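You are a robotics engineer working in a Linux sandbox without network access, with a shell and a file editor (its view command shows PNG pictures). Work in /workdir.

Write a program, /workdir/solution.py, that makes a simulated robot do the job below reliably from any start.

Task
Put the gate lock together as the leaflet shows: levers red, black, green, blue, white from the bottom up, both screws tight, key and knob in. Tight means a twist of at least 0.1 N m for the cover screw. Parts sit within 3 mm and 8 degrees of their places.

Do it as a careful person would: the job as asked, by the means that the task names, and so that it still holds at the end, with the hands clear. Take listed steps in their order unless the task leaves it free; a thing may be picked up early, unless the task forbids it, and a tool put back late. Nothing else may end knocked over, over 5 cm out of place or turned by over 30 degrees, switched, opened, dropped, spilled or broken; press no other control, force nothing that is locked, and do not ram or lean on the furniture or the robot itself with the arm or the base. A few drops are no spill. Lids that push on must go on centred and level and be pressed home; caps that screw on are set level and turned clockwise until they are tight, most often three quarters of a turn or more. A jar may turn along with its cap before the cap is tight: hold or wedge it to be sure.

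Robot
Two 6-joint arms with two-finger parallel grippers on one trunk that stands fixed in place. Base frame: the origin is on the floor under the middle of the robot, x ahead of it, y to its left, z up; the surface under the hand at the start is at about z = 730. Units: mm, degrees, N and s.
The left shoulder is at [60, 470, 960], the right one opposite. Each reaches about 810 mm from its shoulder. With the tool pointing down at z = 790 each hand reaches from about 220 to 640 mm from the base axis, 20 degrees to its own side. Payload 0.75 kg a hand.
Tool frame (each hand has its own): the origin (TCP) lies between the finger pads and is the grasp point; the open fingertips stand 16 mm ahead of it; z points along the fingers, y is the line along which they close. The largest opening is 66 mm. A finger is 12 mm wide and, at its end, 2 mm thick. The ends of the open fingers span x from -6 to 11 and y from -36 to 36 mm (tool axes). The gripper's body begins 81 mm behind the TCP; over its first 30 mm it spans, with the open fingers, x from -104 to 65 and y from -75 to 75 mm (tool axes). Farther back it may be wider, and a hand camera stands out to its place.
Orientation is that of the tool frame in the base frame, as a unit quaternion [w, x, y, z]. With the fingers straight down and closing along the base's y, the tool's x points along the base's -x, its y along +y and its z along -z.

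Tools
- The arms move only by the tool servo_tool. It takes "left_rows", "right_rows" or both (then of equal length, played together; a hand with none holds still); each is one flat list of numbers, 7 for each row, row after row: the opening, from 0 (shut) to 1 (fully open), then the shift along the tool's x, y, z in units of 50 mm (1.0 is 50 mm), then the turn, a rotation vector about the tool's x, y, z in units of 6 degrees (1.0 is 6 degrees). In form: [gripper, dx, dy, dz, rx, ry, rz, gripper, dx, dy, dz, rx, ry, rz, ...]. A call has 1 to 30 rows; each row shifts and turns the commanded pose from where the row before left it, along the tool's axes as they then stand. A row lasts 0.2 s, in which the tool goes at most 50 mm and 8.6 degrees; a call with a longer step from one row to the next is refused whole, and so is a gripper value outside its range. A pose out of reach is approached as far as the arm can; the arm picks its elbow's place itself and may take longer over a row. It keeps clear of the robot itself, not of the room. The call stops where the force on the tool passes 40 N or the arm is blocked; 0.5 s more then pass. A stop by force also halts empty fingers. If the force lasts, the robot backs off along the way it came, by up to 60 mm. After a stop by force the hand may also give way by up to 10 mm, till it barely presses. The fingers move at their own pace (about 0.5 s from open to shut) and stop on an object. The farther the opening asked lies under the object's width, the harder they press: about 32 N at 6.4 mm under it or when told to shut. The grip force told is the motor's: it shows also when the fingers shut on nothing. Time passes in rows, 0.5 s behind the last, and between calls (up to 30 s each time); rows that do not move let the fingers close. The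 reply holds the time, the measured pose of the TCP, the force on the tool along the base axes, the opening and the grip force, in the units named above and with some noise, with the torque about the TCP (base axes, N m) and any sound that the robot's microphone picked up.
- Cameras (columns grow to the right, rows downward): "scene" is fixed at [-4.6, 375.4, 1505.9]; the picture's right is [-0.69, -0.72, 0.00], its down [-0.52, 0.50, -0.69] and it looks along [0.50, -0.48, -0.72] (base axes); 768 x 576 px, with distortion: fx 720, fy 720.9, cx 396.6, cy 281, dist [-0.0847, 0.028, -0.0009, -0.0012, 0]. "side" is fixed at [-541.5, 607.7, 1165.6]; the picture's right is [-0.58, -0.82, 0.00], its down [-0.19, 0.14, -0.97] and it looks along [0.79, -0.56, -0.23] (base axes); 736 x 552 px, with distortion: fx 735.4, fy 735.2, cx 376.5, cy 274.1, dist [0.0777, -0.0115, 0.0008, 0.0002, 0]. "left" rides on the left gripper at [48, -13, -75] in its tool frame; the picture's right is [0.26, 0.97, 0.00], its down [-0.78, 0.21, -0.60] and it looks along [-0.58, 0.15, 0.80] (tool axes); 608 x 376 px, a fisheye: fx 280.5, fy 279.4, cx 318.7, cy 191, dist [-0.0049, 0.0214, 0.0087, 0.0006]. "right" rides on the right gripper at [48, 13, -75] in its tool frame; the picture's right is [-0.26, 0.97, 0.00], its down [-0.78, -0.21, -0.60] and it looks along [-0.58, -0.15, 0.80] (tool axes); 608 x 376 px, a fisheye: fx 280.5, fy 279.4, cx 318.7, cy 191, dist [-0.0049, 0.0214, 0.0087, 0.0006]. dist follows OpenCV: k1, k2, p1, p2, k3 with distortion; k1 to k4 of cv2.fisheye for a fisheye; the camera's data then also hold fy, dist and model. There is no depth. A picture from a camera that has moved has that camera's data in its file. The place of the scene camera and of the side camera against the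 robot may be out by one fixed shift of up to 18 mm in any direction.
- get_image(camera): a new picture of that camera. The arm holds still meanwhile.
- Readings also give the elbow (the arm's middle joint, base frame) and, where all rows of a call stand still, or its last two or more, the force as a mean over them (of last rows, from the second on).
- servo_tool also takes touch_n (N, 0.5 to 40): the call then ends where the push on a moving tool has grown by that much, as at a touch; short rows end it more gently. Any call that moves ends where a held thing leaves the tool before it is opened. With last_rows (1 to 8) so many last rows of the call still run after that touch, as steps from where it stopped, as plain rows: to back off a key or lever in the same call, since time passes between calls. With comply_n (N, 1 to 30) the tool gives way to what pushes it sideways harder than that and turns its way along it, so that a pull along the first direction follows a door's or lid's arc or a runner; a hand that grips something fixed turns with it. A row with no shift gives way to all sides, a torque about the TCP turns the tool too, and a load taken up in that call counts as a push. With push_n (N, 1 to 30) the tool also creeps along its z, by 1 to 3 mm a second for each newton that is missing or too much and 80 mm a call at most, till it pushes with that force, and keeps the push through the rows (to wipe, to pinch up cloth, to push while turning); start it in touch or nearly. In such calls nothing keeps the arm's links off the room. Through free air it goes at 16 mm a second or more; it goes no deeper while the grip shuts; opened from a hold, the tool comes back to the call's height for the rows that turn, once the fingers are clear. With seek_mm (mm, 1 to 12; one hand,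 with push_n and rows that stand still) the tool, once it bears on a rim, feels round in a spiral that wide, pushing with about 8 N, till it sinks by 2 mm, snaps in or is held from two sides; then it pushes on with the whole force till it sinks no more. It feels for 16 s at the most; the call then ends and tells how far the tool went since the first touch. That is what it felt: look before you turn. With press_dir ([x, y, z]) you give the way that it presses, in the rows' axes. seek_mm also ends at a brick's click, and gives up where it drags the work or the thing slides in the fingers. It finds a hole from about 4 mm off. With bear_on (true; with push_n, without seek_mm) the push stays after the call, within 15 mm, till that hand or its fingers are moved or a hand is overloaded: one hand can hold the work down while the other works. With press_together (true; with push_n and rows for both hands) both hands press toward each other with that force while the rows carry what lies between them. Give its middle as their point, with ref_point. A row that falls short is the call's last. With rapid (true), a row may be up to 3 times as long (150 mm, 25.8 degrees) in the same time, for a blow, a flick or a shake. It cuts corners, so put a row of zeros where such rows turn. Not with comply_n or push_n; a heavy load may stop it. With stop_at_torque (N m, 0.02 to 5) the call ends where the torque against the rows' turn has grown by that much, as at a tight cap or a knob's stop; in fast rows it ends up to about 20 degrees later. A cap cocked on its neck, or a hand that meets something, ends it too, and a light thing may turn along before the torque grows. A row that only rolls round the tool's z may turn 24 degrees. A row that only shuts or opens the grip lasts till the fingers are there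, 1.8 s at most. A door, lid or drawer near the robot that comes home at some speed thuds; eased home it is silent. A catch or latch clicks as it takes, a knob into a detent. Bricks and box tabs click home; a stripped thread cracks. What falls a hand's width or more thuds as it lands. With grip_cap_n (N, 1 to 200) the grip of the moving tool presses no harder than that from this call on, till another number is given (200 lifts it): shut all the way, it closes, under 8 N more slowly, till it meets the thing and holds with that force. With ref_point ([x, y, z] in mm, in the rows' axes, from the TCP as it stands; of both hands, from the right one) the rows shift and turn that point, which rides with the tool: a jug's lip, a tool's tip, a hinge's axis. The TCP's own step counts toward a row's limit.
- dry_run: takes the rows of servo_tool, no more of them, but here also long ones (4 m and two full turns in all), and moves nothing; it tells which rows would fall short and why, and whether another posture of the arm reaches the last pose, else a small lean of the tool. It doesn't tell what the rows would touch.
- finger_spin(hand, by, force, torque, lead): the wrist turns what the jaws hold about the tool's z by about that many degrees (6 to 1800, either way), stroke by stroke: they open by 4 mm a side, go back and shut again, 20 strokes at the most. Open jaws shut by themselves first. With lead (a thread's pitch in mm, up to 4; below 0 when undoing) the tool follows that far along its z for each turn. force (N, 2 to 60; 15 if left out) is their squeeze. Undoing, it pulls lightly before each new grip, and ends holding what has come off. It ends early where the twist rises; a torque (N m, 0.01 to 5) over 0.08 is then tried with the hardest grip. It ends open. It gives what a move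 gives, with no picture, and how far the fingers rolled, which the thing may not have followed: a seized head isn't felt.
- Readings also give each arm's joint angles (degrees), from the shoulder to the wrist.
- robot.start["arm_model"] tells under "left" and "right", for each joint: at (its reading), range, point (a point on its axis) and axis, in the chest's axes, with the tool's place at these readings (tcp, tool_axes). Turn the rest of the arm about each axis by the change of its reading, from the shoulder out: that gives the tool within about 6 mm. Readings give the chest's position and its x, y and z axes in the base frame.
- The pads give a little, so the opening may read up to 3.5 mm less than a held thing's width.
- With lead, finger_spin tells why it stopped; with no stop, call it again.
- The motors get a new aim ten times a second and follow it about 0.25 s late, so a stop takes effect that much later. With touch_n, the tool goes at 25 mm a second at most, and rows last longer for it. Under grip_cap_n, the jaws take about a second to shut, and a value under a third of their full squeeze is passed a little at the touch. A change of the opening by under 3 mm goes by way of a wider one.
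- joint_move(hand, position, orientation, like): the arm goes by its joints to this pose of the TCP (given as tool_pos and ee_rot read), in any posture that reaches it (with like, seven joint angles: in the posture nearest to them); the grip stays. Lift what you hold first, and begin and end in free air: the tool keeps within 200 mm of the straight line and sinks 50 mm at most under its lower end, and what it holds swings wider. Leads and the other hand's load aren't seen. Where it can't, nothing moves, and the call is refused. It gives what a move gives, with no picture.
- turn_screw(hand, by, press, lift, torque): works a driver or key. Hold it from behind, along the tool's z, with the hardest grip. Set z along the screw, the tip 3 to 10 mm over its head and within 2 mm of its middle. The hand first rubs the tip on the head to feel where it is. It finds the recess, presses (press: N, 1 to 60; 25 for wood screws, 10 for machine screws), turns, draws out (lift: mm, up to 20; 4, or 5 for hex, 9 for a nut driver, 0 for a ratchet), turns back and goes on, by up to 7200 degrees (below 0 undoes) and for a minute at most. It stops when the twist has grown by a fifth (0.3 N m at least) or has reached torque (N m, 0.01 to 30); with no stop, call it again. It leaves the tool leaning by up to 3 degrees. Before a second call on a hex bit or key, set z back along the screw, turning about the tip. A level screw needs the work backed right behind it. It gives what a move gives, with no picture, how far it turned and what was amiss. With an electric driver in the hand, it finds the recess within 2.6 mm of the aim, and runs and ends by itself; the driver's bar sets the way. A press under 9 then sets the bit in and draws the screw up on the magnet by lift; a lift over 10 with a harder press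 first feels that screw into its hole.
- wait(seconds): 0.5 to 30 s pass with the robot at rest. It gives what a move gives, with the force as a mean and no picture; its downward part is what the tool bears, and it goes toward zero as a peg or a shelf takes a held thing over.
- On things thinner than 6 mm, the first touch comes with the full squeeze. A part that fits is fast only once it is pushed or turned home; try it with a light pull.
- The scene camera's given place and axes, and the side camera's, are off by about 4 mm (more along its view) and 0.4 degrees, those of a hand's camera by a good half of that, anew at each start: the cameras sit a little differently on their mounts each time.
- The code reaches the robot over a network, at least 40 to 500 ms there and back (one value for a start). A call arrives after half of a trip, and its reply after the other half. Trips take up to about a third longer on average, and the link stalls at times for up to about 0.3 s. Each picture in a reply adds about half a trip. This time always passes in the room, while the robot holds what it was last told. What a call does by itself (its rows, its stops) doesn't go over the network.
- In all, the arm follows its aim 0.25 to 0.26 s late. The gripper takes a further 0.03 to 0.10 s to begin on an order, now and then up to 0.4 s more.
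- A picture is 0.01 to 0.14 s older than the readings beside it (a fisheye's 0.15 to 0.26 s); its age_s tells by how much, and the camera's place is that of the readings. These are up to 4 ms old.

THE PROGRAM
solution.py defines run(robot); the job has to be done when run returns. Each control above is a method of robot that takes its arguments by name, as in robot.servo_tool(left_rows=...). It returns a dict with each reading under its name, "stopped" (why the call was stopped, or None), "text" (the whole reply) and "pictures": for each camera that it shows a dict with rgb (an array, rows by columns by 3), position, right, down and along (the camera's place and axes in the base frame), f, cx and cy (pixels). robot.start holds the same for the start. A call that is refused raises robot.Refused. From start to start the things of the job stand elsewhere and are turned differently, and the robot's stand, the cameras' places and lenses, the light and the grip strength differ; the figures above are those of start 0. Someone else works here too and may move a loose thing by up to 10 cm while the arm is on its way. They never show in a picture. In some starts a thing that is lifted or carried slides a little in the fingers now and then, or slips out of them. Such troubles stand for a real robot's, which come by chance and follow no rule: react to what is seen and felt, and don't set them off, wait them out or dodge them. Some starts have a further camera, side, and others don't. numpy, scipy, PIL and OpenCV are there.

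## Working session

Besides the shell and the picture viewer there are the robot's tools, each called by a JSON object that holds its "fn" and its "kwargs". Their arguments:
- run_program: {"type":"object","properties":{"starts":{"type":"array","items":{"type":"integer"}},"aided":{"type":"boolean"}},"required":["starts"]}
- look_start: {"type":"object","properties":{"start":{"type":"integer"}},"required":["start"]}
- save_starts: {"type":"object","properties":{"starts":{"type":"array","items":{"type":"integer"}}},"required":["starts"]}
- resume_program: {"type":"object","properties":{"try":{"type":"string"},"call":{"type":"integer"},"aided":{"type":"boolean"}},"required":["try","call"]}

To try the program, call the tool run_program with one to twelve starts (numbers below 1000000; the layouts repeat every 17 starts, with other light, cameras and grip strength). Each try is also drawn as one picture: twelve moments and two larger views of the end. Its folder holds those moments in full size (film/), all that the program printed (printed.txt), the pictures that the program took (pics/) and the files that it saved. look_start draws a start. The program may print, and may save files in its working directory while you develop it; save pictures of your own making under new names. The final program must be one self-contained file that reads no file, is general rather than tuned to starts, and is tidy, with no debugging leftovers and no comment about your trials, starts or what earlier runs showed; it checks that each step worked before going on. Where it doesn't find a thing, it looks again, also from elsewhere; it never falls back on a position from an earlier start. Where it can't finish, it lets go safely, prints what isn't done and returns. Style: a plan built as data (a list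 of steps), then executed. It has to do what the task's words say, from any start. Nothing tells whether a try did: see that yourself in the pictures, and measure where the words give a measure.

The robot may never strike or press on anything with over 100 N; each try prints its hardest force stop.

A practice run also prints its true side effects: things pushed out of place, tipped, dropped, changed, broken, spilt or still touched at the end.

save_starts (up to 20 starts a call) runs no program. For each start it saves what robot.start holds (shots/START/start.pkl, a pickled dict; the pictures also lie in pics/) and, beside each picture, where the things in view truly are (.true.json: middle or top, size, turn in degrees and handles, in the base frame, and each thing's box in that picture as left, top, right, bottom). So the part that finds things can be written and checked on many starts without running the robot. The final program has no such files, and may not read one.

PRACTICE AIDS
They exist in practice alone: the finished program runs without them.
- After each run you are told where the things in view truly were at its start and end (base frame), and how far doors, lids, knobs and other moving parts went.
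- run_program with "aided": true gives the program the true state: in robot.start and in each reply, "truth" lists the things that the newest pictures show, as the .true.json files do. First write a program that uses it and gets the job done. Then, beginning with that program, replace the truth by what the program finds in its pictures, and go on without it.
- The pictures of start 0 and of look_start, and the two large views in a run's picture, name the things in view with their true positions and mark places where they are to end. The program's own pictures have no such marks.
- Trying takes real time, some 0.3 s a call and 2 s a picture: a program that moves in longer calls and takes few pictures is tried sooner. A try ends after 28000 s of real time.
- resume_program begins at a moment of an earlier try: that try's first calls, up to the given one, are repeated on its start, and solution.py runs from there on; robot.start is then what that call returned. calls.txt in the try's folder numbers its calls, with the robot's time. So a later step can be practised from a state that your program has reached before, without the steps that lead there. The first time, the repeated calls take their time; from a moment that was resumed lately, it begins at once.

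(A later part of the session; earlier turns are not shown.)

```bash
cd /workdir; cat src/55_calibration* src/60_parts* src/65_finding*
```

```text
# ---------------------------------------------------------------- calibration

UNEXPLAINED = np.array([0.3, 0.3, 0.3, 0.2, 0.2, 0.2])   # what the arm's model leaves over, at the tool


def seat_camera(arm, pictures):
    """Find where the camera sits on the hand: the open fingers are what stays dark in all its pictures."""
    picture = Picture(arm, dict(pictures[0].data, rgb=np.max([picture.rgb for picture in pictures], 0)))
    guess = Guess(finger_pair(picture.width), picture.tool, picture.pose, (3, 3, 3, 0.2, 0.2, 0.2), behind_fingers=False)
    fits = [guess.refine([picture], np.r_[start, 0, 0, 0], (16, 12, 8, 5, 3, 2, 2))
            for start in itertools.product((-4.5, 0, 4.5), repeat=3)]
    arm.mount = inv(max(fits, key=lambda fit: fit.score).pose) @ picture.pose


@dataclass(eq=False)
class Landmark:
    """A thing while it lies level at a known height and isn't moved."""
    pose: np.ndarray


class Calibration:
    """Least squares over all sightings of landmarks, for the arms' errors and the landmarks' places."""

    def __init__(self, arms):
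        self.arms, self.sightings = list(arms), []
        self.covariance = np.diag(np.tile(ERROR_SIGMA, len(self.arms)) ** 2)

    def columns(self, arm):
        return np.arange(len(ERROR_SIGMA)) + self.arms.index(arm) * len(ERROR_SIGMA)

    def doubt(self, picture, pose):
        """How far off a thing at this pose may seem in the picture, in its own axes."""
        slopes = adjoint(inv(pose)) @ picture.arm.error_twists(picture.q)
        columns = self.columns(picture.arm)
        return np.sqrt(np.diag(slopes @ self.covariance[np.ix_(columns, columns)] @ slopes.T)
                       + adjoint(inv(pose) @ picture.tool) ** 2 @ UNEXPLAINED**2)

    def add(self, picture, landmark, fit):
        seen, information = inv(picture.tool) @ fit.pose, fit.information / 4
        carry = adjoint(seen)
        slack = carry.T @ np.diag(UNEXPLAINED**-2) @ carry
        weight = information - information @ np.linalg.solve(information + slack, information)
        self.sightings.append((picture.arm, picture.q, landmark, seen, weight))

    def solve(self, rounds=2):
        landmarks = list(dict.fromkeys(sighting[2] for sighting in self.sightings))
        count, level = len(self.covariance), [0, 1, 5]
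        prior = np.r_[np.tile(ERROR_SIGMA, len(self.arms)) ** -2, np.full(3 * len(landmarks), 1e-4)]
        for _ in range(rounds):
            errors = np.concatenate([arm.errors for arm in self.arms] + [np.zeros(3 * len(landmarks))])
            rows = []
            for arm, q, landmark, seen, weight in self.sightings:
                back = inv(landmark.pose)
                rows.append((np.r_[self.columns(arm), count + 3 * landmarks.index(landmark) + np.arange(3)],
                             np.c_[adjoint(back) @ arm.error_twists(q), -np.eye(6)[:, level]],
                             untwist(back @ arm.true_pose(q) @ seen), weight))
            step = None
            for _ in range(4):
                normal, gradient = np.diag(prior), prior * errors
                for columns, slopes, misfit, weight in rows:
                    left = np.zeros(6) if step is None else misfit + slopes @ step[columns]
                    weighted = slopes.T @ weight / (1 + left @ weight @ left / 12)
                    normal[np.ix_(columns, columns)] += weighted @ slopes
                    gradient[columns] += weighted @ misfit
                step = -np.linalg.solve(normal, gradient)
            for arm in self.arms:
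                arm.errors = arm.errors + step[self.columns(arm)]
            for landmark, (x, y, yaw) in zip(landmarks, step[count:].reshape(-1, 3)):
                landmark.pose = landmark.pose @ shift(x, y) @ turn("z", yaw)
        self.covariance = np.linalg.inv(normal)[:count, :count]


# ---------------------------------------------------------------- parts and how to hold them

ANY_TURN = tuple(range(0, 360, 15))
LEANS = (-20, -10, 0, 7, 14, 21, 28, 35, 42, 49, 56)


@dataclass(eq=False)
class Grasp:
    pose: np.ndarray    # of the tool, in the part's axes
    width: float
    cost: float


def grasps(point, width, azimuths=(0, 180), leans=LEANS, depth=0, floor=0.0, best=5, cost=0):
    """Fingertips at a depth past a point of the part; at azimuth 0 they close along y and lean toward x."""
    x, y, z = point
    return [Grasp(shift(x, y, max(z, floor + 5 * abs(math.sin(math.radians(lean))))) @ turn("z", azimuth)
                  @ turn("y", -lean) @ DOWN @ shift(z=depth) @ inv(FINGERTIP), width,
                  cost + (abs(lean - best) / 25) ** 3)
            for azimuth in azimuths for lean in leans]


@dataclass(eq=False)
class Thing:
    name: str
    shape: Shape
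    grasps: list = field(default_factory=list)
    turns: tuple = (0,)             # turns about its z that leave it the same
    rests: tuple = (frame(),)       # how it may stand on the table or on its stand
    wobble: tuple = 0               # how far from such a rest it may be
    nearly_round: bool = False      # its turn shows only from close by
    mass: float = 0.0
    centre: tuple = (0, 0, 0)       # of its mass
    stand: object = None            # the thing that it may stick in
    holder: object = None           # the arm or the thing that carries it
    local: np.ndarray = None        # its pose on the holder, else in the base frame
    landmark: Landmark = None
    last_seen: np.ndarray = None    # where it was when it was lost
    home: np.ndarray = None         # where it was found
    turned: float = 0               # how far it was screwed in
    fitted: list = field(default_factory=list)      # the parts that were seated in it

    @property
    def pose(self):
        """None while it isn't known."""
        if self.holder is None:
            return self.local
        carrier = self.holder.pose
        return None if carrier is None else carrier @ self.local

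    def put(self, pose, holder=None):
        self.holder = holder
        self.local = pose if holder is None else inv(holder.pose) @ pose

    def lose(self):
        if self.pose is not None:
            self.last_seen = apply(self.pose, self.shape.middle)
        self.holder = self.local = self.landmark = None

    def pieces(self, pose):
        """The corners and the kind of each of its pieces, and of those of the parts in it."""
        return ([(apply(pose, rings.reshape(-1, 3)), kind) for rings, kind in self.shape.pieces]
                + [piece for part in self.fitted for piece in part.pieces(pose @ part.local)])

    def carries(self, other):
        return other is self or isinstance(other.holder, Thing) and self.carries(other.holder)

    def distance(self, a, b):
        return np.linalg.norm((apply(a, self.shape.middle) - apply(b, self.shape.middle))[:2])

    def alike(self, a, b):
        """Whether two poses differ by less than a fit can make up for."""
        points = self.shape.corners
        return any(np.abs(apply(a, points) - apply(b @ turn("z", degrees), points)).max() < 8 + self.shape.radius / 8
                   for degrees in self.turns)

    def payload(self, in_hand):
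        return self.mass, apply(in_hand, self.centre)


LEVERS = {"red": (5.9, -2), "black": (1.4, -7), "green": (4.4, -4), "blue": (2.8, -8), "white": (7.3, -3)}


def lock_parts():
    """Everything that is looked for, the most striking first."""
    wall_grasps = [grasp for x in (-40, -20, 20, 40) for y in (-58, 58)
                   for grasp in grasps((x, y, 19), 4, leans=LEANS[:7])]
    lever_grasps = (grasps((12, 0, -1), 30, floor=-0.8)
                    + grasps((9.5, -3, 0), 41.1, (90, 270), LEANS[:-3], floor=-0.8, cost=2))
    key_grasps = grasps((0, 0, 68), 5.8, (90, 270), depth=-9, best=15) + grasps((0, 0, 68), 35.7, depth=4, cost=3)
    on_stand, block = (shift(z=14), frame()), Thing("key block", KEY_BLOCK, turns=(0, 180))
    return [
        Thing("case", CASE, wall_grasps),
        *(Thing(colour + " lever", lever(colour, *form), lever_grasps, rests=on_stand, mass=0.05, centre=(25, 0, 2))
          for colour, form in LEVERS.items()),
        Thing("cover", COVER, grasps((-18, 32, 4.5), 32, (210, 30), LEANS[:7], floor=3.4), rests=on_stand,
              wobble=(0, 0, 4, 4, 4, 0), mass=0.45),
        Thing("bolt", BOLT, grasps((31, 0, 15), 25.4), mass=0.33, centre=(35, 0, 10)),
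        Thing("latch", LATCH, grasps((37, 0, 17), 17.5), mass=0.2, centre=(17, 0, 9)),
        Thing("knob", KNOB, grasps((0, 0, 57), 46, range(0, 90, 15), depth=5, best=28), (0, 90, 180, 270),
              wobble=(0, 0, 4, 3, 3, 0), nearly_round=True, mass=0.3, centre=(0, 0, 55)),
        block,
        Thing("key", KEY, key_grasps, rests=(), wobble=(0, 0, 1, 2, 2, 0), mass=0.05, centre=(0, 0, 40), stand=block),
        Thing("follower", FOLLOWER, grasps((0, 0, 19), 20.4, ANY_TURN), nearly_round=True, mass=0.06),
        Thing("ring", RING, grasps((0, 0, 4), 18.4, (0,), floor=1.5), ANY_TURN),
        *(Thing(name, SCREW, grasps((0, 0, 21.5), 11, (0,), depth=3, best=10), ANY_TURN)
          for name in ("first screw", "second screw"))]


@functools.cache
def hand_points(width):
    """Points on the fingers and the gripper's body, for clearances."""
    tip, root = finger_pieces(1)[0][0][::-1]
    outline = [np.r_[ring, (ring + np.roll(ring, 1, 0))[1::2] / 2] for ring in (tip, root)]
    finger = np.concatenate([outline[0] + (outline[1] - outline[0]) * d / 73
                             for d in (0, 3, 6, 9, 12, 16, 20, 25, 31, 38, 48, 60, 73)]) + (0, width / 2, 0)
    rail = itertools.product((-24, 24), range(-75, 76, 15), (-78,))
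    cameras = [(x, y, z) for x, z in ((40, -80), (55, -73), (66, -85), (-45, -88), (-75, -108), (-112, -98))
               for y in (-26, -13, 0, 13, 26)]
    wrist = itertools.product((-30, 30), (-30, 0, 30), (-110, -140, -170, -200))
    return np.r_[finger, finger * (1, -1, 1), [*rail, *cameras, *wrist]]


# ---------------------------------------------------------------- finding things by their colours

CELL = 2
MAP_CORNER, MAP_SIZE = np.array([160, -720]), np.array([304, 592])


def colours(picture):
    """Logarithms of the brightness, and of red and blue against green."""
    red, green, blue = cv2.split(np.log(cv2.GaussianBlur(picture.rgb.astype(np.float32), (0, 0), 0.6) + 4))
    return cv2.merge([green, red - green, blue - green])


def table_colour(pictures):
    """The commonest colour in the middle of the table."""
    points = np.array(list(itertools.product(range(260, 640, 10), range(-520, 330, 10), [TABLE])))
    found = []
    for picture in pictures:
        pixels = picture.project(points)
        pixels = pixels[picture.inside(pixels) & ~picture.hidden(points, picture.fingers())].astype(int)
        found.append(colours(picture)[pixels[:, 1], pixels[:, 0]])
    return np.median(np.concatenate(found), 0)


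def materials(picture):
    """How much each pixel looks like each material, from 0 to 255."""
    light, red, blue = cv2.split(colours(picture) - picture.arm.table_colour)
    grey = rescale(blue, 0.06, 0.13) * rescale(blue, 0.5, 0.38) * rescale(red, -0.4, -0.3) * rescale(red, 0.3, 0.15)
    glare = rescale(picture.rgb.min(2).astype(np.float32), 190, 230)
    maps = {
        "anything": np.ones_like(light),
        "table": rescale(np.hypot(red, blue), 0.09, 0.05),
        "wood": rescale(np.hypot(red - 0.08, blue + 0.09), 0.09, 0.05),
        "ground": rescale(np.hypot(red - 0.03, (blue + 0.03) / 1.2), 0.14, 0.09) * (1 - glare),
        "dark": grey * rescale(light, 0.5, 0.1),
        "steel": np.maximum(grey * rescale(light, -1.3, -0.8), glare),
        "brass": np.maximum(rescale(blue, -0.15, -0.27) * rescale(red, 0.4, 0.3), 0.7 * glare),
        "red": rescale(red, 0.2, 0.35),
        "green": rescale(red, -0.28, -0.42) * rescale(blue, 0.2, 0.05),
        "blue": rescale(blue, 0.33, 0.45),
        "white": np.maximum(grey, glare) * rescale(light, 0.1, 0.3),
        "black": grey * rescale(light, 0.2, 0)}
    return {name: (255 * value).astype(np.uint8) for name, value in maps.items()}


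def clear_pixels(picture, solids):
    """The pixels that show neither the lens's rim nor one of the solids."""
    height, width = picture.rgb.shape[:2]
    clear = picture.inside(np.mgrid[:width, :height].T).astype(np.uint8, order="C")
    for shape, pose in solids:
        for rings, _ in shape.pieces:
            corners = rings.reshape(-1, 3)
            points = apply(pose, (corners[:, None] + corners[::len(corners) // 8 + 1]).reshape(-1, 3) / 2)
            points = np.r_[points, apply(pose, corners)]
            points = points[unit(points - picture.eye) @ picture.pose[:3, 2] > 0.1]
            if len(points):
                cv2.fillConvexPoly(clear, cv2.convexHull(picture.project(points).round().astype(np.int32)), 0)
    return cv2.erode(clear, np.ones((5, 5)))


def probes(thing, rest):
    """For each material, points on top of a resting thing; and points around it, where the ground should show."""
    half, middle = int(thing.shape.radius) + 12, apply(rest, thing.shape.middle) * (1, 1, 0)
    pieces = sorted(((points - middle, kind) for points, kind in thing.pieces(rest)),
                    key=lambda piece: piece[0][:, 2].max())
    top = np.zeros((2 * half, 2 * half), np.uint8)
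    for number, (points, _) in enumerate(pieces, 1):
        cv2.fillConvexPoly(top, cv2.convexHull((points[:, 1::-1] + half).round().astype(np.int32)), number)
    heights = np.array([0] + [points[:, 2].max() - 0.15 * np.ptp(points[:, 2]) for points, _ in pieces])[top]
    ground = "table" if pieces[0][1] == "wood" else "ground"
    kinds = np.array([ground] + [kind for _, kind in pieces])[top]
    heights[top == 0] = np.median(heights[top > 0])
    near = cv2.distanceTransform((top == 0).astype(np.uint8), cv2.DIST_L2, 3) < 8
    random, groups = np.random.default_rng(0), {}
    for kind in sorted(set(kinds.flat) - {"hole", "pit"}):
        margin = 7 if kind == ground else 3
        cells = np.argwhere(cv2.erode((kinds == kind).astype(np.uint8), np.ones((margin, margin))) * near)
        cells = random.permutation(cells)[:36]
        if len(cells):
            groups[kind] = np.c_[cells - half, heights[tuple(cells.T)]]
    return groups, middle


class TopView:
    """Pictures laid together as seen from above, on planes at any height; the solids are left out."""

    def __init__(self, pictures, solids):
        self.views, self.sums = [], {}
        for picture in pictures:
            picture.materials = picture.materials or materials(picture)
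            self.views.append((picture, clear_pixels(picture, solids + picture.fingers())))

    def sum(self, material, height):
        if (material, height) not in self.sums:
            cells = np.mgrid[:MAP_SIZE[0]:8, :MAP_SIZE[1]:8].transpose(1, 2, 0) + 3.5
            points = np.insert(MAP_CORNER + CELL * cells, 2, TABLE + height, axis=2)
            total, size = 0, tuple(MAP_SIZE[::-1])
            for picture, clear in self.views:
                steepness = np.maximum(-unit(points - picture.eye)[..., 2], 0).astype(np.float32)
                total = total + (sample(picture.materials[material] * clear, cv2.resize(picture.project(points), size))
                                 * cv2.resize(steepness**4 / 255, size))
            self.sums[material, height] = total
        return self.sums[material, height]

    def share(self, material, height, unseen=0.0):
        return (self.sum(material, height) + 0.03 * unseen) / (self.sum("anything", height) + 0.03)

    def match(self, thing, rest, yaws):
        """For each yaw, a map of how well the colours agree with the thing's middle lying in each cell."""
        groups, middle = probes(thing, rest)
        pad, (rows, columns) = int(1.5 * thing.shape.radius + 18) // CELL + 1, MAP_SIZE
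        layer = functools.cache(lambda kind, height: np.pad(self.share(kind, height, 0.3), pad))
        for yaw in yaws:
            agreement = 1
            for kind, points in groups.items():
                total = np.zeros(MAP_SIZE, np.float32)
                for i, j, height in np.round(apply(turn("z", yaw), points) / (CELL, CELL, 4)).astype(int):
                    total += layer(kind, 4 * height)[pad + i:pad + i + rows, pad + j:pad + j + columns]
                agreement = agreement * total / len(points)
            yield turn("z", yaw) @ shift(*-middle) @ rest, agreement ** (1 / len(groups))

    def proposals(self, thing):
        """Poses where the colours agree with a thing, each with its agreement, the best first."""
        found, step = [], yaw_step(thing.shape)
        for rest in thing.rests:
            span = 360 / len(thing.turns) if rest[2, 2] > 0.9 else 360
            for pose, agreement in self.match(thing, rest, np.arange(0, span, step)):
                peaks = np.argwhere((agreement > 0.35) & (agreement == cv2.dilate(agreement, np.ones((9, 9)))))
                found += [(agreement[i, j], shift(*MAP_CORNER + (CELL * i, CELL * j), TABLE) @ pose) for i, j in peaks]
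        return sorted(found, key=lambda proposal: -proposal[0])


def yaw_step(shape):
    return np.clip(600 / shape.radius, 5, 15)


def footprints(solids):
    cells = np.zeros(MAP_SIZE, np.uint8)
    for shape, pose in solids:
        corners = np.round((apply(pose, shape.corners)[:, :2] - MAP_CORNER) / CELL).astype(np.int32)
        cv2.fillConvexPoly(cells, cv2.convexHull(corners[:, ::-1].copy()), 1)
    return cells > 0


def gaps(taken):
    """A map of the distance to the nearest taken cell."""
    return CELL * (cv2.distanceTransform((~taken).astype(np.uint8), cv2.DIST_L2, 3) - 0.5)


def look_up(cells, points):
    i, j = np.clip(np.round((points[:, :2] - MAP_CORNER) / CELL).astype(int), 0, MAP_SIZE - 1).T
    return cells[i, j]


class Clutter:
    """Where the table is bare, and what else stands on it: low wooden stands, and higher things such as tools."""
    middle, radius = np.zeros(3), math.inf

    def __init__(self, pictures, solids):
        view = TopView(pictures, solids)
        bare = cv2.medianBlur(np.minimum(view.share("table", 0), view.share("table", 12)), 3) > 0.5
        other = (view.sum("anything", 12) > 0.05) & ~bare & (gaps(footprints(solids)) > 8)
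        wooden = cv2.medianBlur(view.share("ground", 12), 5) > 0.5
        _, regions = cv2.connectedComponents(cv2.morphologyEx(other.astype(np.uint8), cv2.MORPH_OPEN, np.ones((2, 2))))
        beyond = np.isin(regions, np.r_[0, regions[0], regions[-1], regions[:, 0], regions[:, -1]])
        self.gaps = {height: gaps(~beyond & cells) for height, cells in ((14, wooden), (32, ~wooden))}
        standing = footprints([(shape, pose) for shape, pose in solids if abs(pose[2, 3] - TABLE) < 2])
        self.bare = bare | (gaps(standing) < 12) & ~other

    def distance(self, points):
        return np.min([np.maximum(look_up(cells, points), points[:, 2] - TABLE - height)
                       for height, cells in self.gaps.items()], 0)
```

```bash
cd /workdir; cat src/70_scene* src/75_routes*
```

```text
# ---------------------------------------------------------------- the scene

FOUND = 0.3     # the least share of its edges that must show for a thing to count as found from afar
SEEN = 0.42     # the same from close by


class Scene:
    """Where everything is, as far as the pictures have shown."""

    def __init__(self, arms):
        self.arms = arms
        self.calibration = Calibration(arms)
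        self.things = {thing.name: thing for thing in lock_parts()}
        self.clutter = None

    def solids(self, *but):
        return [(thing.shape, thing.pose) for thing in self.things.values()
                if thing.pose is not None and thing not in but]

    def obstacles(self, *but):
        """The clutter, and all but some things and what they carry."""
        left_out = [other for other in self.things.values() for thing in but if thing and thing.carries(other)]
        return self.solids(*left_out) + ([(self.clutter, frame())] if self.clutter else [])

    @staticmethod
    def clearance(points, solids, least):
        """The distance of the points from the solids, where it is less than the least so far."""
        for shape, pose in solids:
            local = apply(inv(pose), points)
            near = local[np.linalg.norm(local - shape.middle, axis=1) < shape.radius + max(least, 0) + 12]
            if len(near):
                least = min(least, shape.distance(near).min())
        return least

    def guess(self, thing, picture, slack):
        """A thing may be off by slack about its middle, and by what the calibration leaves open."""
        pose = thing.pose
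        pivot = frame(pose[:3, :3] if pose[2, 2] > 0.9 else None, apply(pose, thing.shape.middle))
        sigma = np.hypot(self.calibration.doubt(picture, pivot), slack)
        return Guess(thing.shape, pose, pivot, sigma, self.solids(thing))

    def best_views(self, thing, pictures):
        """The pictures that show a fair part of a thing, each with the length of its edges."""
        solids = self.solids(thing)
        views = [(picture.outline(thing.shape, thing.pose, solids + picture.fingers())[3].sum(), picture)
                 for picture in pictures]
        most = max(length for length, _ in views)
        return sorted((view for view in views if view[0] > 0.2 * most), key=lambda view: -view[0])

    def candidates(self, thing, pictures, wanted):
        """Distinct poses worth a closer look: in its stand, and where the colours agree and there is room."""
        solids, chosen = self.solids(), []
        for agreement, pose in TopView(pictures, solids).proposals(thing):
            if len(chosen) == 10 or chosen and agreement < 0.75 * chosen[0][0]:
                break
            near = [other for _, other in chosen if thing.distance(pose, other) < thing.shape.radius]
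            if (len(near) < 4 and not any(thing.alike(pose, other) for other in near) and wanted(pose)
                    and self.clearance(apply(pose, thing.shape.corners), solids, 0) > -4):
                chosen.append((agreement, pose))
        if thing.stand and thing.stand.pose is not None:
            chosen += [(1, thing.stand.pose @ turn("z", degrees) @ KEY_IN_BLOCK) for degrees in thing.stand.turns]
        return chosen

    def find(self, thing, pictures, wanted=lambda pose: True):
        """Look for a lost thing, and take the candidate that its colours and edges bear out best."""
        slack = np.hypot((2.5, 2.5, 0.3, 0.3, 0.3, yaw_step(thing.shape) / 3), thing.wobble)
        tried = []
        for agreement, pose in self.candidates(thing, pictures, wanted):
            thing.put(pose)
            views = self.best_views(thing, pictures)[:3]
            support = sum(self.guess(thing, picture, slack).search([picture], keep=2).support for _, picture in views)
            tried.append((support / (40 + sum(length for length, _ in views)), agreement, pose))
        score, _, pose = max(tried, key=lambda entry: entry[0] * entry[1], default=(0, 0, None))
        thing.put(pose if score > FOUND else None)
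        if score > FOUND:
            self.settle(thing, pictures, slack)
            if thing.home is None or thing.distance(thing.home, thing.pose) > 50:
                thing.home = thing.pose
        return score > FOUND

    def find_all(self, pictures):
        """The large things go first, to calibrate the arms; then everything is looked for in the sharper views."""
        for least in (60, 0):
            for thing in self.things.values():
                thing.lose()
            for thing in self.things.values():
                if thing.shape.radius > least:
                    self.find(thing, pictures, lambda pose: abs(pose[2, 3] - TABLE - thing.rests[0][2, 3]) < 1)
        self.clutter = Clutter(pictures, self.solids())

    def settle(self, thing, pictures, slack):
        """Fit a found thing in all pictures; a large one that lies level also calibrates the arms."""
        views, rest = [picture for _, picture in self.best_views(thing, pictures)], thing.pose
        steady = rest[2, 2] > 0.9 and not np.any(thing.wobble)
        if not steady or thing.shape.radius < 30:
            thing.put(self.guess(thing, views[0], slack).search(views[:5]).pose)
            thing.landmark = Landmark(level(thing.pose, rest[2, 3])) if steady else None
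            return
        thing.landmark = Landmark(rest)
        for picture in views:
            fit = self.guess(thing, picture, slack).search([picture])
            if fit.score > 0.5 and fit.support > 100:
                self.calibration.add(picture, thing.landmark, fit)
                self.calibration.solve(1)
                thing.put(thing.landmark.pose)
                for other in pictures:
                    other.update()
        for other in self.things.values():
            if other.landmark is not None and other.holder is None:
                other.put(other.landmark.pose)

    def see(self, thing, picture, slack=(2, 2, 0.3, 0.3, 0.3, 2), support=40):
        """Take a resting thing's pose from a picture, and improve the calibration with it."""
        fit = self.guess(thing, picture, slack).search_twice(picture, (6, 6, 0, 0, 0, 5))
        if fit.score < SEEN or fit.support < support:
            return False
        seen = inv(picture.tool) @ fit.pose
        if thing.landmark is not None and fit.score > SEEN + 0.08:
            if thing.distance(fit.pose, thing.landmark.pose) > 3:
                thing.landmark = Landmark(level(fit.pose, thing.landmark.pose[2, 3]))
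            self.calibration.add(picture, thing.landmark, fit)
            self.calibration.solve(1)
            picture.update()
        thing.put(picture.tool @ seen, thing.holder)
        return True

    def see_held(self, thing, picture):
        """Find how a part lies between the fingers; it may have slid or swung."""
        arm = picture.arm
        fit = Guess(thing.shape, picture.tool @ arm.as_gripped, picture.tool @ FINGERTIP, (1, 0.4, 1, 1, 2, 1),
                    self.solids(thing)).search_twice(picture, (4, 0.3, 4, 2, 10, 2))
        if fit.score < SEEN:
            return False
        if np.abs(untwist(inv(picture.tool @ arm.as_gripped) @ fit.pose)).max() > 3:
            arm.as_gripped = inv(picture.tool) @ fit.pose
        thing.put(fit.pose, arm)
        return True

    def see_seated(self, thing, picture):
        """Find how a part lies on its holder, which has just been fitted in this picture, if it shows well enough."""
        fit = Guess(thing.shape, thing.pose, thing.pose @ shift(*thing.shape.middle), (0.8, 0.8, 0.4, 0.5, 0.5, 1.5),
                    self.solids(thing)).search_twice(picture, (3, 3, 4, 5, 5, 6), 0.07)
        if fit.score > SEEN and fit.support > 80:
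            thing.put(fit.pose, thing.holder)

    def see_turn(self, thing, picture):
        """Find how a nearly round part is turned about its own axis."""
        poses = [thing.pose @ turn("z", degrees) for degrees in range(0, 360 // len(thing.turns), 10)]
        fits = [Guess(thing.shape, pose, pose @ shift(*thing.centre), (0.2, 0.2, 0.2, 1, 1, 6),
                      self.solids(thing)).refine([picture], reaches=(3, 2, 2)) for pose in poses]
        fits[0].score += 0.02
        thing.put(max(fits, key=lambda fit: fit.score).pose, thing.holder)
        if thing.holder is picture.arm:
            picture.arm.as_gripped = thing.local


# ---------------------------------------------------------------- choosing hands, grasps and ways

HOVER = 40          # how far above its grasp a hand looks at a part
RELEASE = 5         # how much wider than the part the fingers open inside the case


class Setback(Exception):
    """A step didn't work this time."""


@dataclass
class Move:
    """One hand takes a part by a grasp and brings it to a pose."""
    arm: Arm
    grasp: Grasp
    start: np.ndarray
    goal: np.ndarray
    cost: float
    final: bool


class Planner:
    def __init__(self, scene):
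        self.scene = scene

    def pose_cost(self, arm, tool, width, payload, solids, squeeze=0):
        """How awkward a hand's pose is; infinite where it is out of reach or has no room."""
        if np.linalg.norm(wrist_reach(arm.hand, tool)) > UPPER_ARM + FOREARM + 10:
            return math.inf
        qs = np.array([arm.joints(raised(tool, by)) for by in (0, HOVER)])
        margin = min((qs - JOINT_LOW).min(), (JOINT_HIGH - qs).min()) + squeeze
        if margin < 1.5:
            return math.inf
        points = apply(raised(tool, 1.5), hand_points(width + RELEASE))
        room = squeeze + self.scene.clearance(points, solids, 10) if points[:, 2].min() > TABLE - squeeze else 0
        overload = max(0, arm.load(tool, payload) + 0.04 - LIFTING_LIMIT)
        return math.inf if room < 0.3 else 8 / margin + 2 / room + (qs[0, 5] / 150) ** 2 + 30 * overload

    def holds(self, thing, pose, choices=None, without=None):
        """For each hand and grasp that can hold a part at a pose: the cost, and the best of its equal poses."""
        solids, found = self.scene.obstacles(thing, without), {}
        poses = [pose @ turn("z", degrees) for degrees in thing.turns]
        for arm, grasp in choices or itertools.product(self.scene.arms, thing.grasps):
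            payload, squeeze = thing.payload(inv(grasp.pose)), 0 if grasp in thing.grasps else 2.5
            costs = [self.pose_cost(arm, pose @ grasp.pose, grasp.width, payload, solids, squeeze) for pose in poses]
            if min(costs) < math.inf:
                found[arm, grasp] = min(costs) + grasp.cost / 2, poses[int(np.argmin(costs))]
        return dict(sorted(found.items(), key=lambda item: item[1][0]))

    def first_holds(self, thing):
        """How a part can be taken where it is; if it is in a hand already, that hold alone."""
        if isinstance(thing.holder, Arm):
            return {(thing.holder, Grasp(inv(thing.local), thing.holder.held_width, 0)): (0, thing.pose)}
        return self.holds(thing, thing.pose)

    @staticmethod
    def join(starts, goals, final=False):
        moves = [Move(*key, start, goals[key][1], cost + goals[key][0], final)
                 for key, (cost, start) in starts.items() if key in goals]
        return min(moves, key=lambda move: move.cost, default=None)

    def free_spots(self, thing):
        """Level poses of a part on the bare table, roomy ones between the arms first."""
        room, spots = gaps(~self.scene.clutter.bare | footprints(self.scene.solids(thing))), []
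        outline = thing.shape.points[::len(thing.shape.points) // 80 + 1]
        for x, y, yaw in itertools.product(range(270, 580, 25), range(-600, 351, 25),
                                           range(0, 360 // len(thing.turns), 45)):
            pose = shift(x, y, TABLE) @ turn("z", yaw) @ shift(*-thing.shape.middle[:2])
            gap = min(45, look_up(room, apply(pose, outline)).min())
            if gap > 16:
                spots.append((math.hypot(x - 360, 1.5 * y) - 4 * gap, pose))
        return [pose for _, pose in sorted(spots, key=lambda spot: spot[0])]

    def next_move(self, thing, goal):
        """The move to the goal, or to a spot from which the part can be taken up in a better way."""
        starts = self.first_holds(thing)
        best = starts and self.join(starts, self.holds(thing, goal, list(starts)), True)
        if not starts or best and best.cost < 8:
            return best or None
        least, goals = best.cost - 4 if best else math.inf, self.holds(thing, goal)
        for count, spot in enumerate(self.free_spots(thing) if goals else []):
            if best and count > 60:
                break
            first = self.join(starts, self.holds(thing, spot, list(starts)[:5]))
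            second = first and self.join(self.holds(thing, spot, list(goals)[:5]), goals)
            if second and first.cost + second.cost < least:
                best, least = first, first.cost + second.cost
        return best

    def move_aside(self, thing, away_from=None):
        """The move of a part to a free spot."""
        starts = self.first_holds(thing)
        for spot in self.free_spots(thing) if starts else []:
            if away_from is None or thing.distance(spot, away_from) > thing.shape.radius + 120:
                move = self.join(starts, self.holds(thing, spot, list(starts)[:5]))
                if move and move.cost < next(iter(starts.values()))[0] + 3:
                    return move
        return None

    def blocker(self, thing):
        """A loose part without which the hands could get at this one."""
        loose = [other for other in self.scene.things.values()
                 if other is not thing and other.mass and other.holder is None and other.pose is not None]
        for other in sorted(loose, key=lambda other: other.distance(other.pose, thing.pose))[:4]:
            if self.holds(thing, thing.pose, without=other):
                return other
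        return None

    def slide(self, thing, cost, limit):
        """The cheapest shift of a thing over the table that runs into nothing and keeps it near its home."""
        points, solids = apply(thing.pose, thing.shape.points[::5]), self.scene.obstacles(thing)
        least, steps = self.scene.clearance(points, solids, 6) - 0.5, [np.zeros(3)]
        for x, y in circle(0, 0, 1, 24):
            for step in np.outer(np.arange(4, 100, 4), (x, y, 0)):
                if self.scene.clearance(points + step, solids, 6) < least:
                    break
                if thing.distance(shift(*step) @ thing.pose, thing.home) < limit:
                    steps.append(step)
        return min(steps, key=lambda step: cost(step) + 0.1 * np.linalg.norm(step))

    def viewpoints(self, arm, point):
        """Poses from which a hand's camera looks down on a place from three sides."""
        for yaw in bearing(arm.hand, point) + np.array([-40, 40, 0]):
            poses = [shift(*point[:2], TABLE) @ turn("z", yaw) @ turn("y", lean) @ DOWN @ shift(25, 0, -210)
                     for lean in (15, 0, -15, -30, -40)]
            yield from [pose for pose in poses if joint_margin(arm.hand, pose) > 5 and pose[0, 3] < 560][:1]

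    def stance(self, head):
        """The hand that can stand most upright over a screw's head, and its lean."""
        for lean in range(2, 33):
            for arm in sorted(self.scene.arms, key=lambda arm: reach(arm.hand, head)):
                pose = shift(*head) @ turn("z", bearing(arm.hand, head)) @ turn("y", -lean) @ DOWN @ shift(z=-16)
                if arm.joints(pose)[2] > 34:
                    return arm, lean
        raise Setback("the screw is out of reach")

    def route(self, arm, goal):
        """Joint angles that lead up, across and down to the goal, clear of everything."""
        points = hand_points(arm.width)[::3]
        if arm.held is not None:
            points = np.r_[points, apply(arm.held.local, arm.held.shape.points[::12])]
        solids, ends = self.scene.obstacles(arm.held), (arm.pose, goal)
        lows = [apply(pose, points)[:, 2].min() for pose in ends]
        for height in range(50, 200, 15):
            tops = [raised(pose, max(0, TABLE + height - low)) for pose, low in zip(ends, lows)]
            across = np.linspace(*(arm.joints(pose) for pose in tops), 14)
            if all(self.scene.clearance(apply(arm.true_pose(q), points), solids, 15) > 14 for q in across):
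                break
        up, down = ([arm.joints(raised(pose, by)) for by in np.arange(0, top[2, 3] - pose[2, 3], 30)]
                    for pose, top in zip(ends, tops))
        return up[1:] + [across[0], across[-1]] + down[::-1]

    def peek(self, arm, pose, base):
        """A pose beside the given one, no heavier to hold, from which the base shows past the part in the hand."""
        def showing(tool):
            camera, points = tool @ arm.mount, apply(base.pose, base.shape.points[::4])
            x, y, z = apply(inv(camera), points).T
            seen = (np.abs(x) < 1.4 * z) & (np.abs(y) < 0.75 * z)
            for shape, place in [(arm.held.shape, tool @ arm.held.local), *finger_shadows(tool, arm.width)]:
                seen &= ~shape.hides(apply(inv(place), camera[:3, 3]), apply(inv(place), points))
            return seen.sum()

        heaviest = max(LIFTING_LIMIT, arm.load(pose, arm.lag.payload) - 0.03)
        poses = [shift(x, y) @ pose for x, y in circle(0, 0, 110, 16)]
        return max((pose for pose in poses if joint_margin(arm.hand, pose) > 3
                    and arm.load(pose, arm.lag.payload) < heaviest), key=showing)
```

```bash
cd /workdir; cat src/80_skills*
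```

```text
# ---------------------------------------------------------------- skills

PARKING = {"left": shift(330, 440, 930) @ DOWN, "right": shift(330, -500, 930) @ DOWN}
# Places (x, y), headings and leans from which the hands' cameras cover the table.
OVERVIEWS = {
    "left": [(400, 100, 0, 15), (450, 160, 30, 15), (550, 220, 30, 0), (350, 330, 0, 15)],
    "right": [(300, -20, 0, 15), (500, -200, 0, 15), (500, -260, 60, 15), (500, -440, 60, 15), (300, -560, 90, 15)]}


class Hands:
    """Looking, picking and placing, each checked."""

    def __init__(self, robot):
        self.robot = robot
        self.arms = {hand: Arm(robot, hand) for hand in SHOULDERS}
        self.scene = Scene(list(self.arms.values()))
        self.planner = Planner(self.scene)

    @staticmethod
    def check(stopped):
        if stopped:
            raise Setback(stopped)

    def park(self, arm):
        if np.linalg.norm(arm.offset_to(PARKING[arm.hand])) > 60:
            self.check(arm.follow(self.planner.route(arm, PARKING[arm.hand])))

    def travel(self, arm, goal):
        for other in self.scene.arms:
            if other is not arm:
                self.park(other)
        self.check(arm.follow(self.planner.route(arm, goal), rest=1))

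    def approach(self, glide, goal, heights):
        """Come down through free air in steps, each making up for what the one before left."""
        for height in heights:
            self.check(glide.arm.line(glide.above(goal, height)))

    def lower(self, arm, goal, patience=2):
        """Feel down to the goal in steps so short that a stop takes a few newtons. Returns the height that is left."""
        left, stalls = -arm.offset_to(goal)[2], 0
        while left > 1 and stalls < patience:
            height = max(left - 4.5 - stalls, -0.3 - 2 * stalls)
            self.check(arm.line(raised(goal, height), free=False))
            before, left = left, -arm.offset_to(goal)[2]
            stalls = stalls + 1 if before - left < 1.8 else 0
        return left

    def grope(self, arm, goal, left, radius):
        """Slide a part that is held up round a circle under a light push. Returns whether it sank."""
        ring = [shift(x, y, left - 3) @ goal for x, y in np.r_[[(0, 0)], circle(0, 0, radius, 8), [(radius, 0)]]]
        self.check(arm.line(*ring, raised(goal, left - 3), free=False))
        return left + arm.offset_to(goal)[2] > 1.5

    def feel_in(self, arm, goal):
        """Lower a part into its seat, feeling for the way wherever it is held up. Returns the height that is left."""
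        left, radii = self.lower(arm, goal, 1), [1.2, 2.0, 2.8]
        while left > 2 and radii:
            if self.grope(arm, goal, left, radii[0]):
                goal = shift(*-0.7 * arm.offset_to(goal)[:2]) @ goal
            else:
                radii.pop(0)
            left = self.lower(arm, goal, 1)
        return self.lower(arm, goal) if left <= 2 else left

    def lift(self, arm, height):
        goal = raised(arm.pose, height)
        self.check(arm.line(raised(arm.pose, 4), goal, pace=20, rest=1, free=arm.held is None))
        if arm.offset_to(goal)[2] > 6:
            self.check(arm.line(goal, pace=20, rest=1))

    # Looking

    def view(self, arm, pose):
        if arm.held is None:
            arm.opening = OPENING
        self.travel(arm, pose)
        return arm.look()

    def overview(self, arm):
        return [self.view(arm, shift(x, y, 960) @ turn("z", yaw) @ turn("y", lean) @ DOWN)
                for x, y, yaw, lean in OVERVIEWS[arm.hand]]

    def views_of(self, point):
        """Pictures of a place, taken one by one by the nearest free hand."""
        arm = min(self.scene.arms, key=lambda arm: (arm.held is not None, reach(arm.hand, point)))
        return (self.view(arm, pose) for pose in self.planner.viewpoints(arm, point))

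    def locate(self, name):
        """A thing, looked for if need be: around where it was, then all over the table, then again from elsewhere."""
        thing, pictures = self.scene.things[name], []
        if thing.pose is not None:
            return thing
        if thing.stand:
            thing.stand.lose()
            self.locate(thing.stand.name)
        if thing.last_seen is not None:
            pictures += self.views_of(thing.last_seen)
            if pictures and self.scene.find(thing, pictures, lambda pose: thing.distance(
                    pose, shift(*thing.last_seen - thing.shape.middle)) < 150):
                return thing
        pictures += [picture for arm in self.scene.arms if arm.held is None for picture in self.overview(arm)]
        if self.scene.find(thing, pictures):
            return thing
        for x, y in itertools.product((340, 600), (250, -50, -350)):
            pictures = pictures[-12:] + list(self.views_of(np.array([x, y, TABLE])))
            if self.scene.find(thing, pictures):
                return thing
        raise Setback(f"the {name} is nowhere to be seen")

    def expect(self, thing, picture, *slack):
        if not self.scene.see(thing, picture, *slack):
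            thing.lose()
            raise Setback(f"the {thing.name} isn't where it was")

    def look_at_held(self, arm):
        picture = arm.look()
        if not self.scene.see_held(arm.held, picture):
            raise Setback(f"the {arm.held.name} doesn't show between the fingers")
        return picture

    # Picking and placing

    def reach_for(self, thing, move):
        """Bring the open fingers around a part."""
        arm, grasp = move.arm, move.grasp
        thing.put(move.start, thing.holder)
        arm.opening = min(grasp.width + (RELEASE if thing.holder else 10), OPENING)
        glide = Glide(arm, thing.pose @ grasp.pose)
        self.travel(arm, glide.above(thing.pose @ grasp.pose, HOVER))
        picture = arm.look()
        self.expect(thing, picture, np.hypot((3, 3, 0.5, 0.5, 0.5, 3), np.divide(thing.wobble, 2)))
        goal = thing.pose @ grasp.pose
        if thing.nearly_round:
            self.scene.see_turn(thing, picture)
            move.grasp = Grasp(inv(thing.pose) @ goal, grasp.width, 0)
        self.approach(glide, goal, (20, 12, 5))
        if self.lower(arm, goal) > 3:
            self.lift(arm, HOVER)
            raise Setback(f"something holds the fingers off the {thing.name}")

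    def take_hold(self, thing, move):
        self.reach_for(thing, move)
        arm, grasp = move.arm, move.grasp
        arm.grip(0)
        if not grips(arm, grasp.width):
            arm.grip(grasp.width + RELEASE)
            self.lift(arm, HOVER)
            raise Setback(f"the fingers missed the {thing.name}")
        thing.holder, thing.local = arm, squared_up(inv(arm.pose) @ thing.pose, grasp)
        thing.landmark = None
        arm.hold(thing, grasp.width)

    def drag(self, arm, step):
        """Slide what the hand holds over the table."""
        goal = shift(*step) @ arm.pose
        self.check(arm.line(goal, pace=5, rest=1, free=False))

    def pick(self, thing, move):
        """A part that is too heavy to lift so far out is first drawn nearer."""
        arm = move.arm
        self.take_hold(thing, move)
        if arm.load(arm.pose, arm.lag.payload) > LIFTING_LIMIT:
            self.drag(arm, self.planner.slide(thing, lambda step: 500 * max(
                LIFTING_LIMIT - 0.03, arm.load(shift(*step) @ arm.pose, arm.lag.payload)), 100))
        self.lift(arm, 45)
        picture = self.look_at_held(arm)
        if thing.nearly_round:
            self.scene.see_turn(thing, picture)

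    def let_go(self, arm, pose, holder=None):
        arm.grip(arm.held_width + (RELEASE if holder and holder.name == "case" else 2 * RELEASE))
        arm.held.put(pose, holder)
        arm.hold(None)
        self.lift(arm, HOVER)

    def put_down(self, thing, move):
        """Set a part on the table, to take it up anew."""
        arm = move.arm
        glide = Glide(arm, move.goal @ inv(thing.local), thing.local)
        self.travel(arm, glide.above(move.goal @ inv(thing.local), 25))
        self.look_at_held(arm)
        goal = move.goal @ inv(thing.local)
        self.approach(glide, goal, (13, 6))
        if self.lower(arm, goal) > 5:
            raise Setback(f"something lies where the {thing.name} was to be set down")
        self.let_go(arm, level(thing.pose, TABLE))
        thing.home = thing.pose

    def fetch(self, name, goal):
        """Get a part into a hand that can bring it to the goal, by way of the table if need be."""
        for _ in range(6):
            thing = self.locate(name)
            move = self.planner.next_move(thing, goal)
            if move is None:
                self.make_room(thing)
            elif thing.holder is not move.arm:
                self.pick(thing, move)
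            elif move.final:
                return move
            else:
                self.put_down(thing, move)
        raise Setback(f"no grasp brings the {name} to its place")

    def make_room(self, thing):
        if self.planner.first_holds(thing):
            raise Setback(f"the hands can't get at the {thing.name}'s place")
        other = self.planner.blocker(thing)
        move = other and self.planner.move_aside(other, thing.pose)
        if not move:
            thing.lose()
            raise Setback(f"the hands can't get at the {thing.name}")
        self.pick(other, move)
        self.put_down(other, move)

    def recover(self):
        """After a setback: note a part that has slipped out, and come clear of the work."""
        for arm in self.scene.arms:
            if arm.held is not None and not grips(arm, arm.held_width):
                arm.held.lose()
                arm.hold(None)
            if arm.held is None and arm.opening < arm.width:
                arm.grip(arm.width + RELEASE)
            if arm.pose[2, 3] < TABLE + 110:
                arm.line(raised(arm.pose, HOVER), pace=20, rest=1)


def grips(arm, width):
    return max(width - 4.5, 1.5) < arm.width < width + 2


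def squared_up(local, grasp):
    """A part's pose in the hand once the closing fingers have centred it."""
    x, _, z, _, swing, _ = untwist(inv(FINGERTIP) @ local @ grasp.pose @ FINGERTIP)
    return FINGERTIP @ twist(np.array([x, 0, z, 0, swing, 0])) @ inv(grasp.pose @ FINGERTIP)
```

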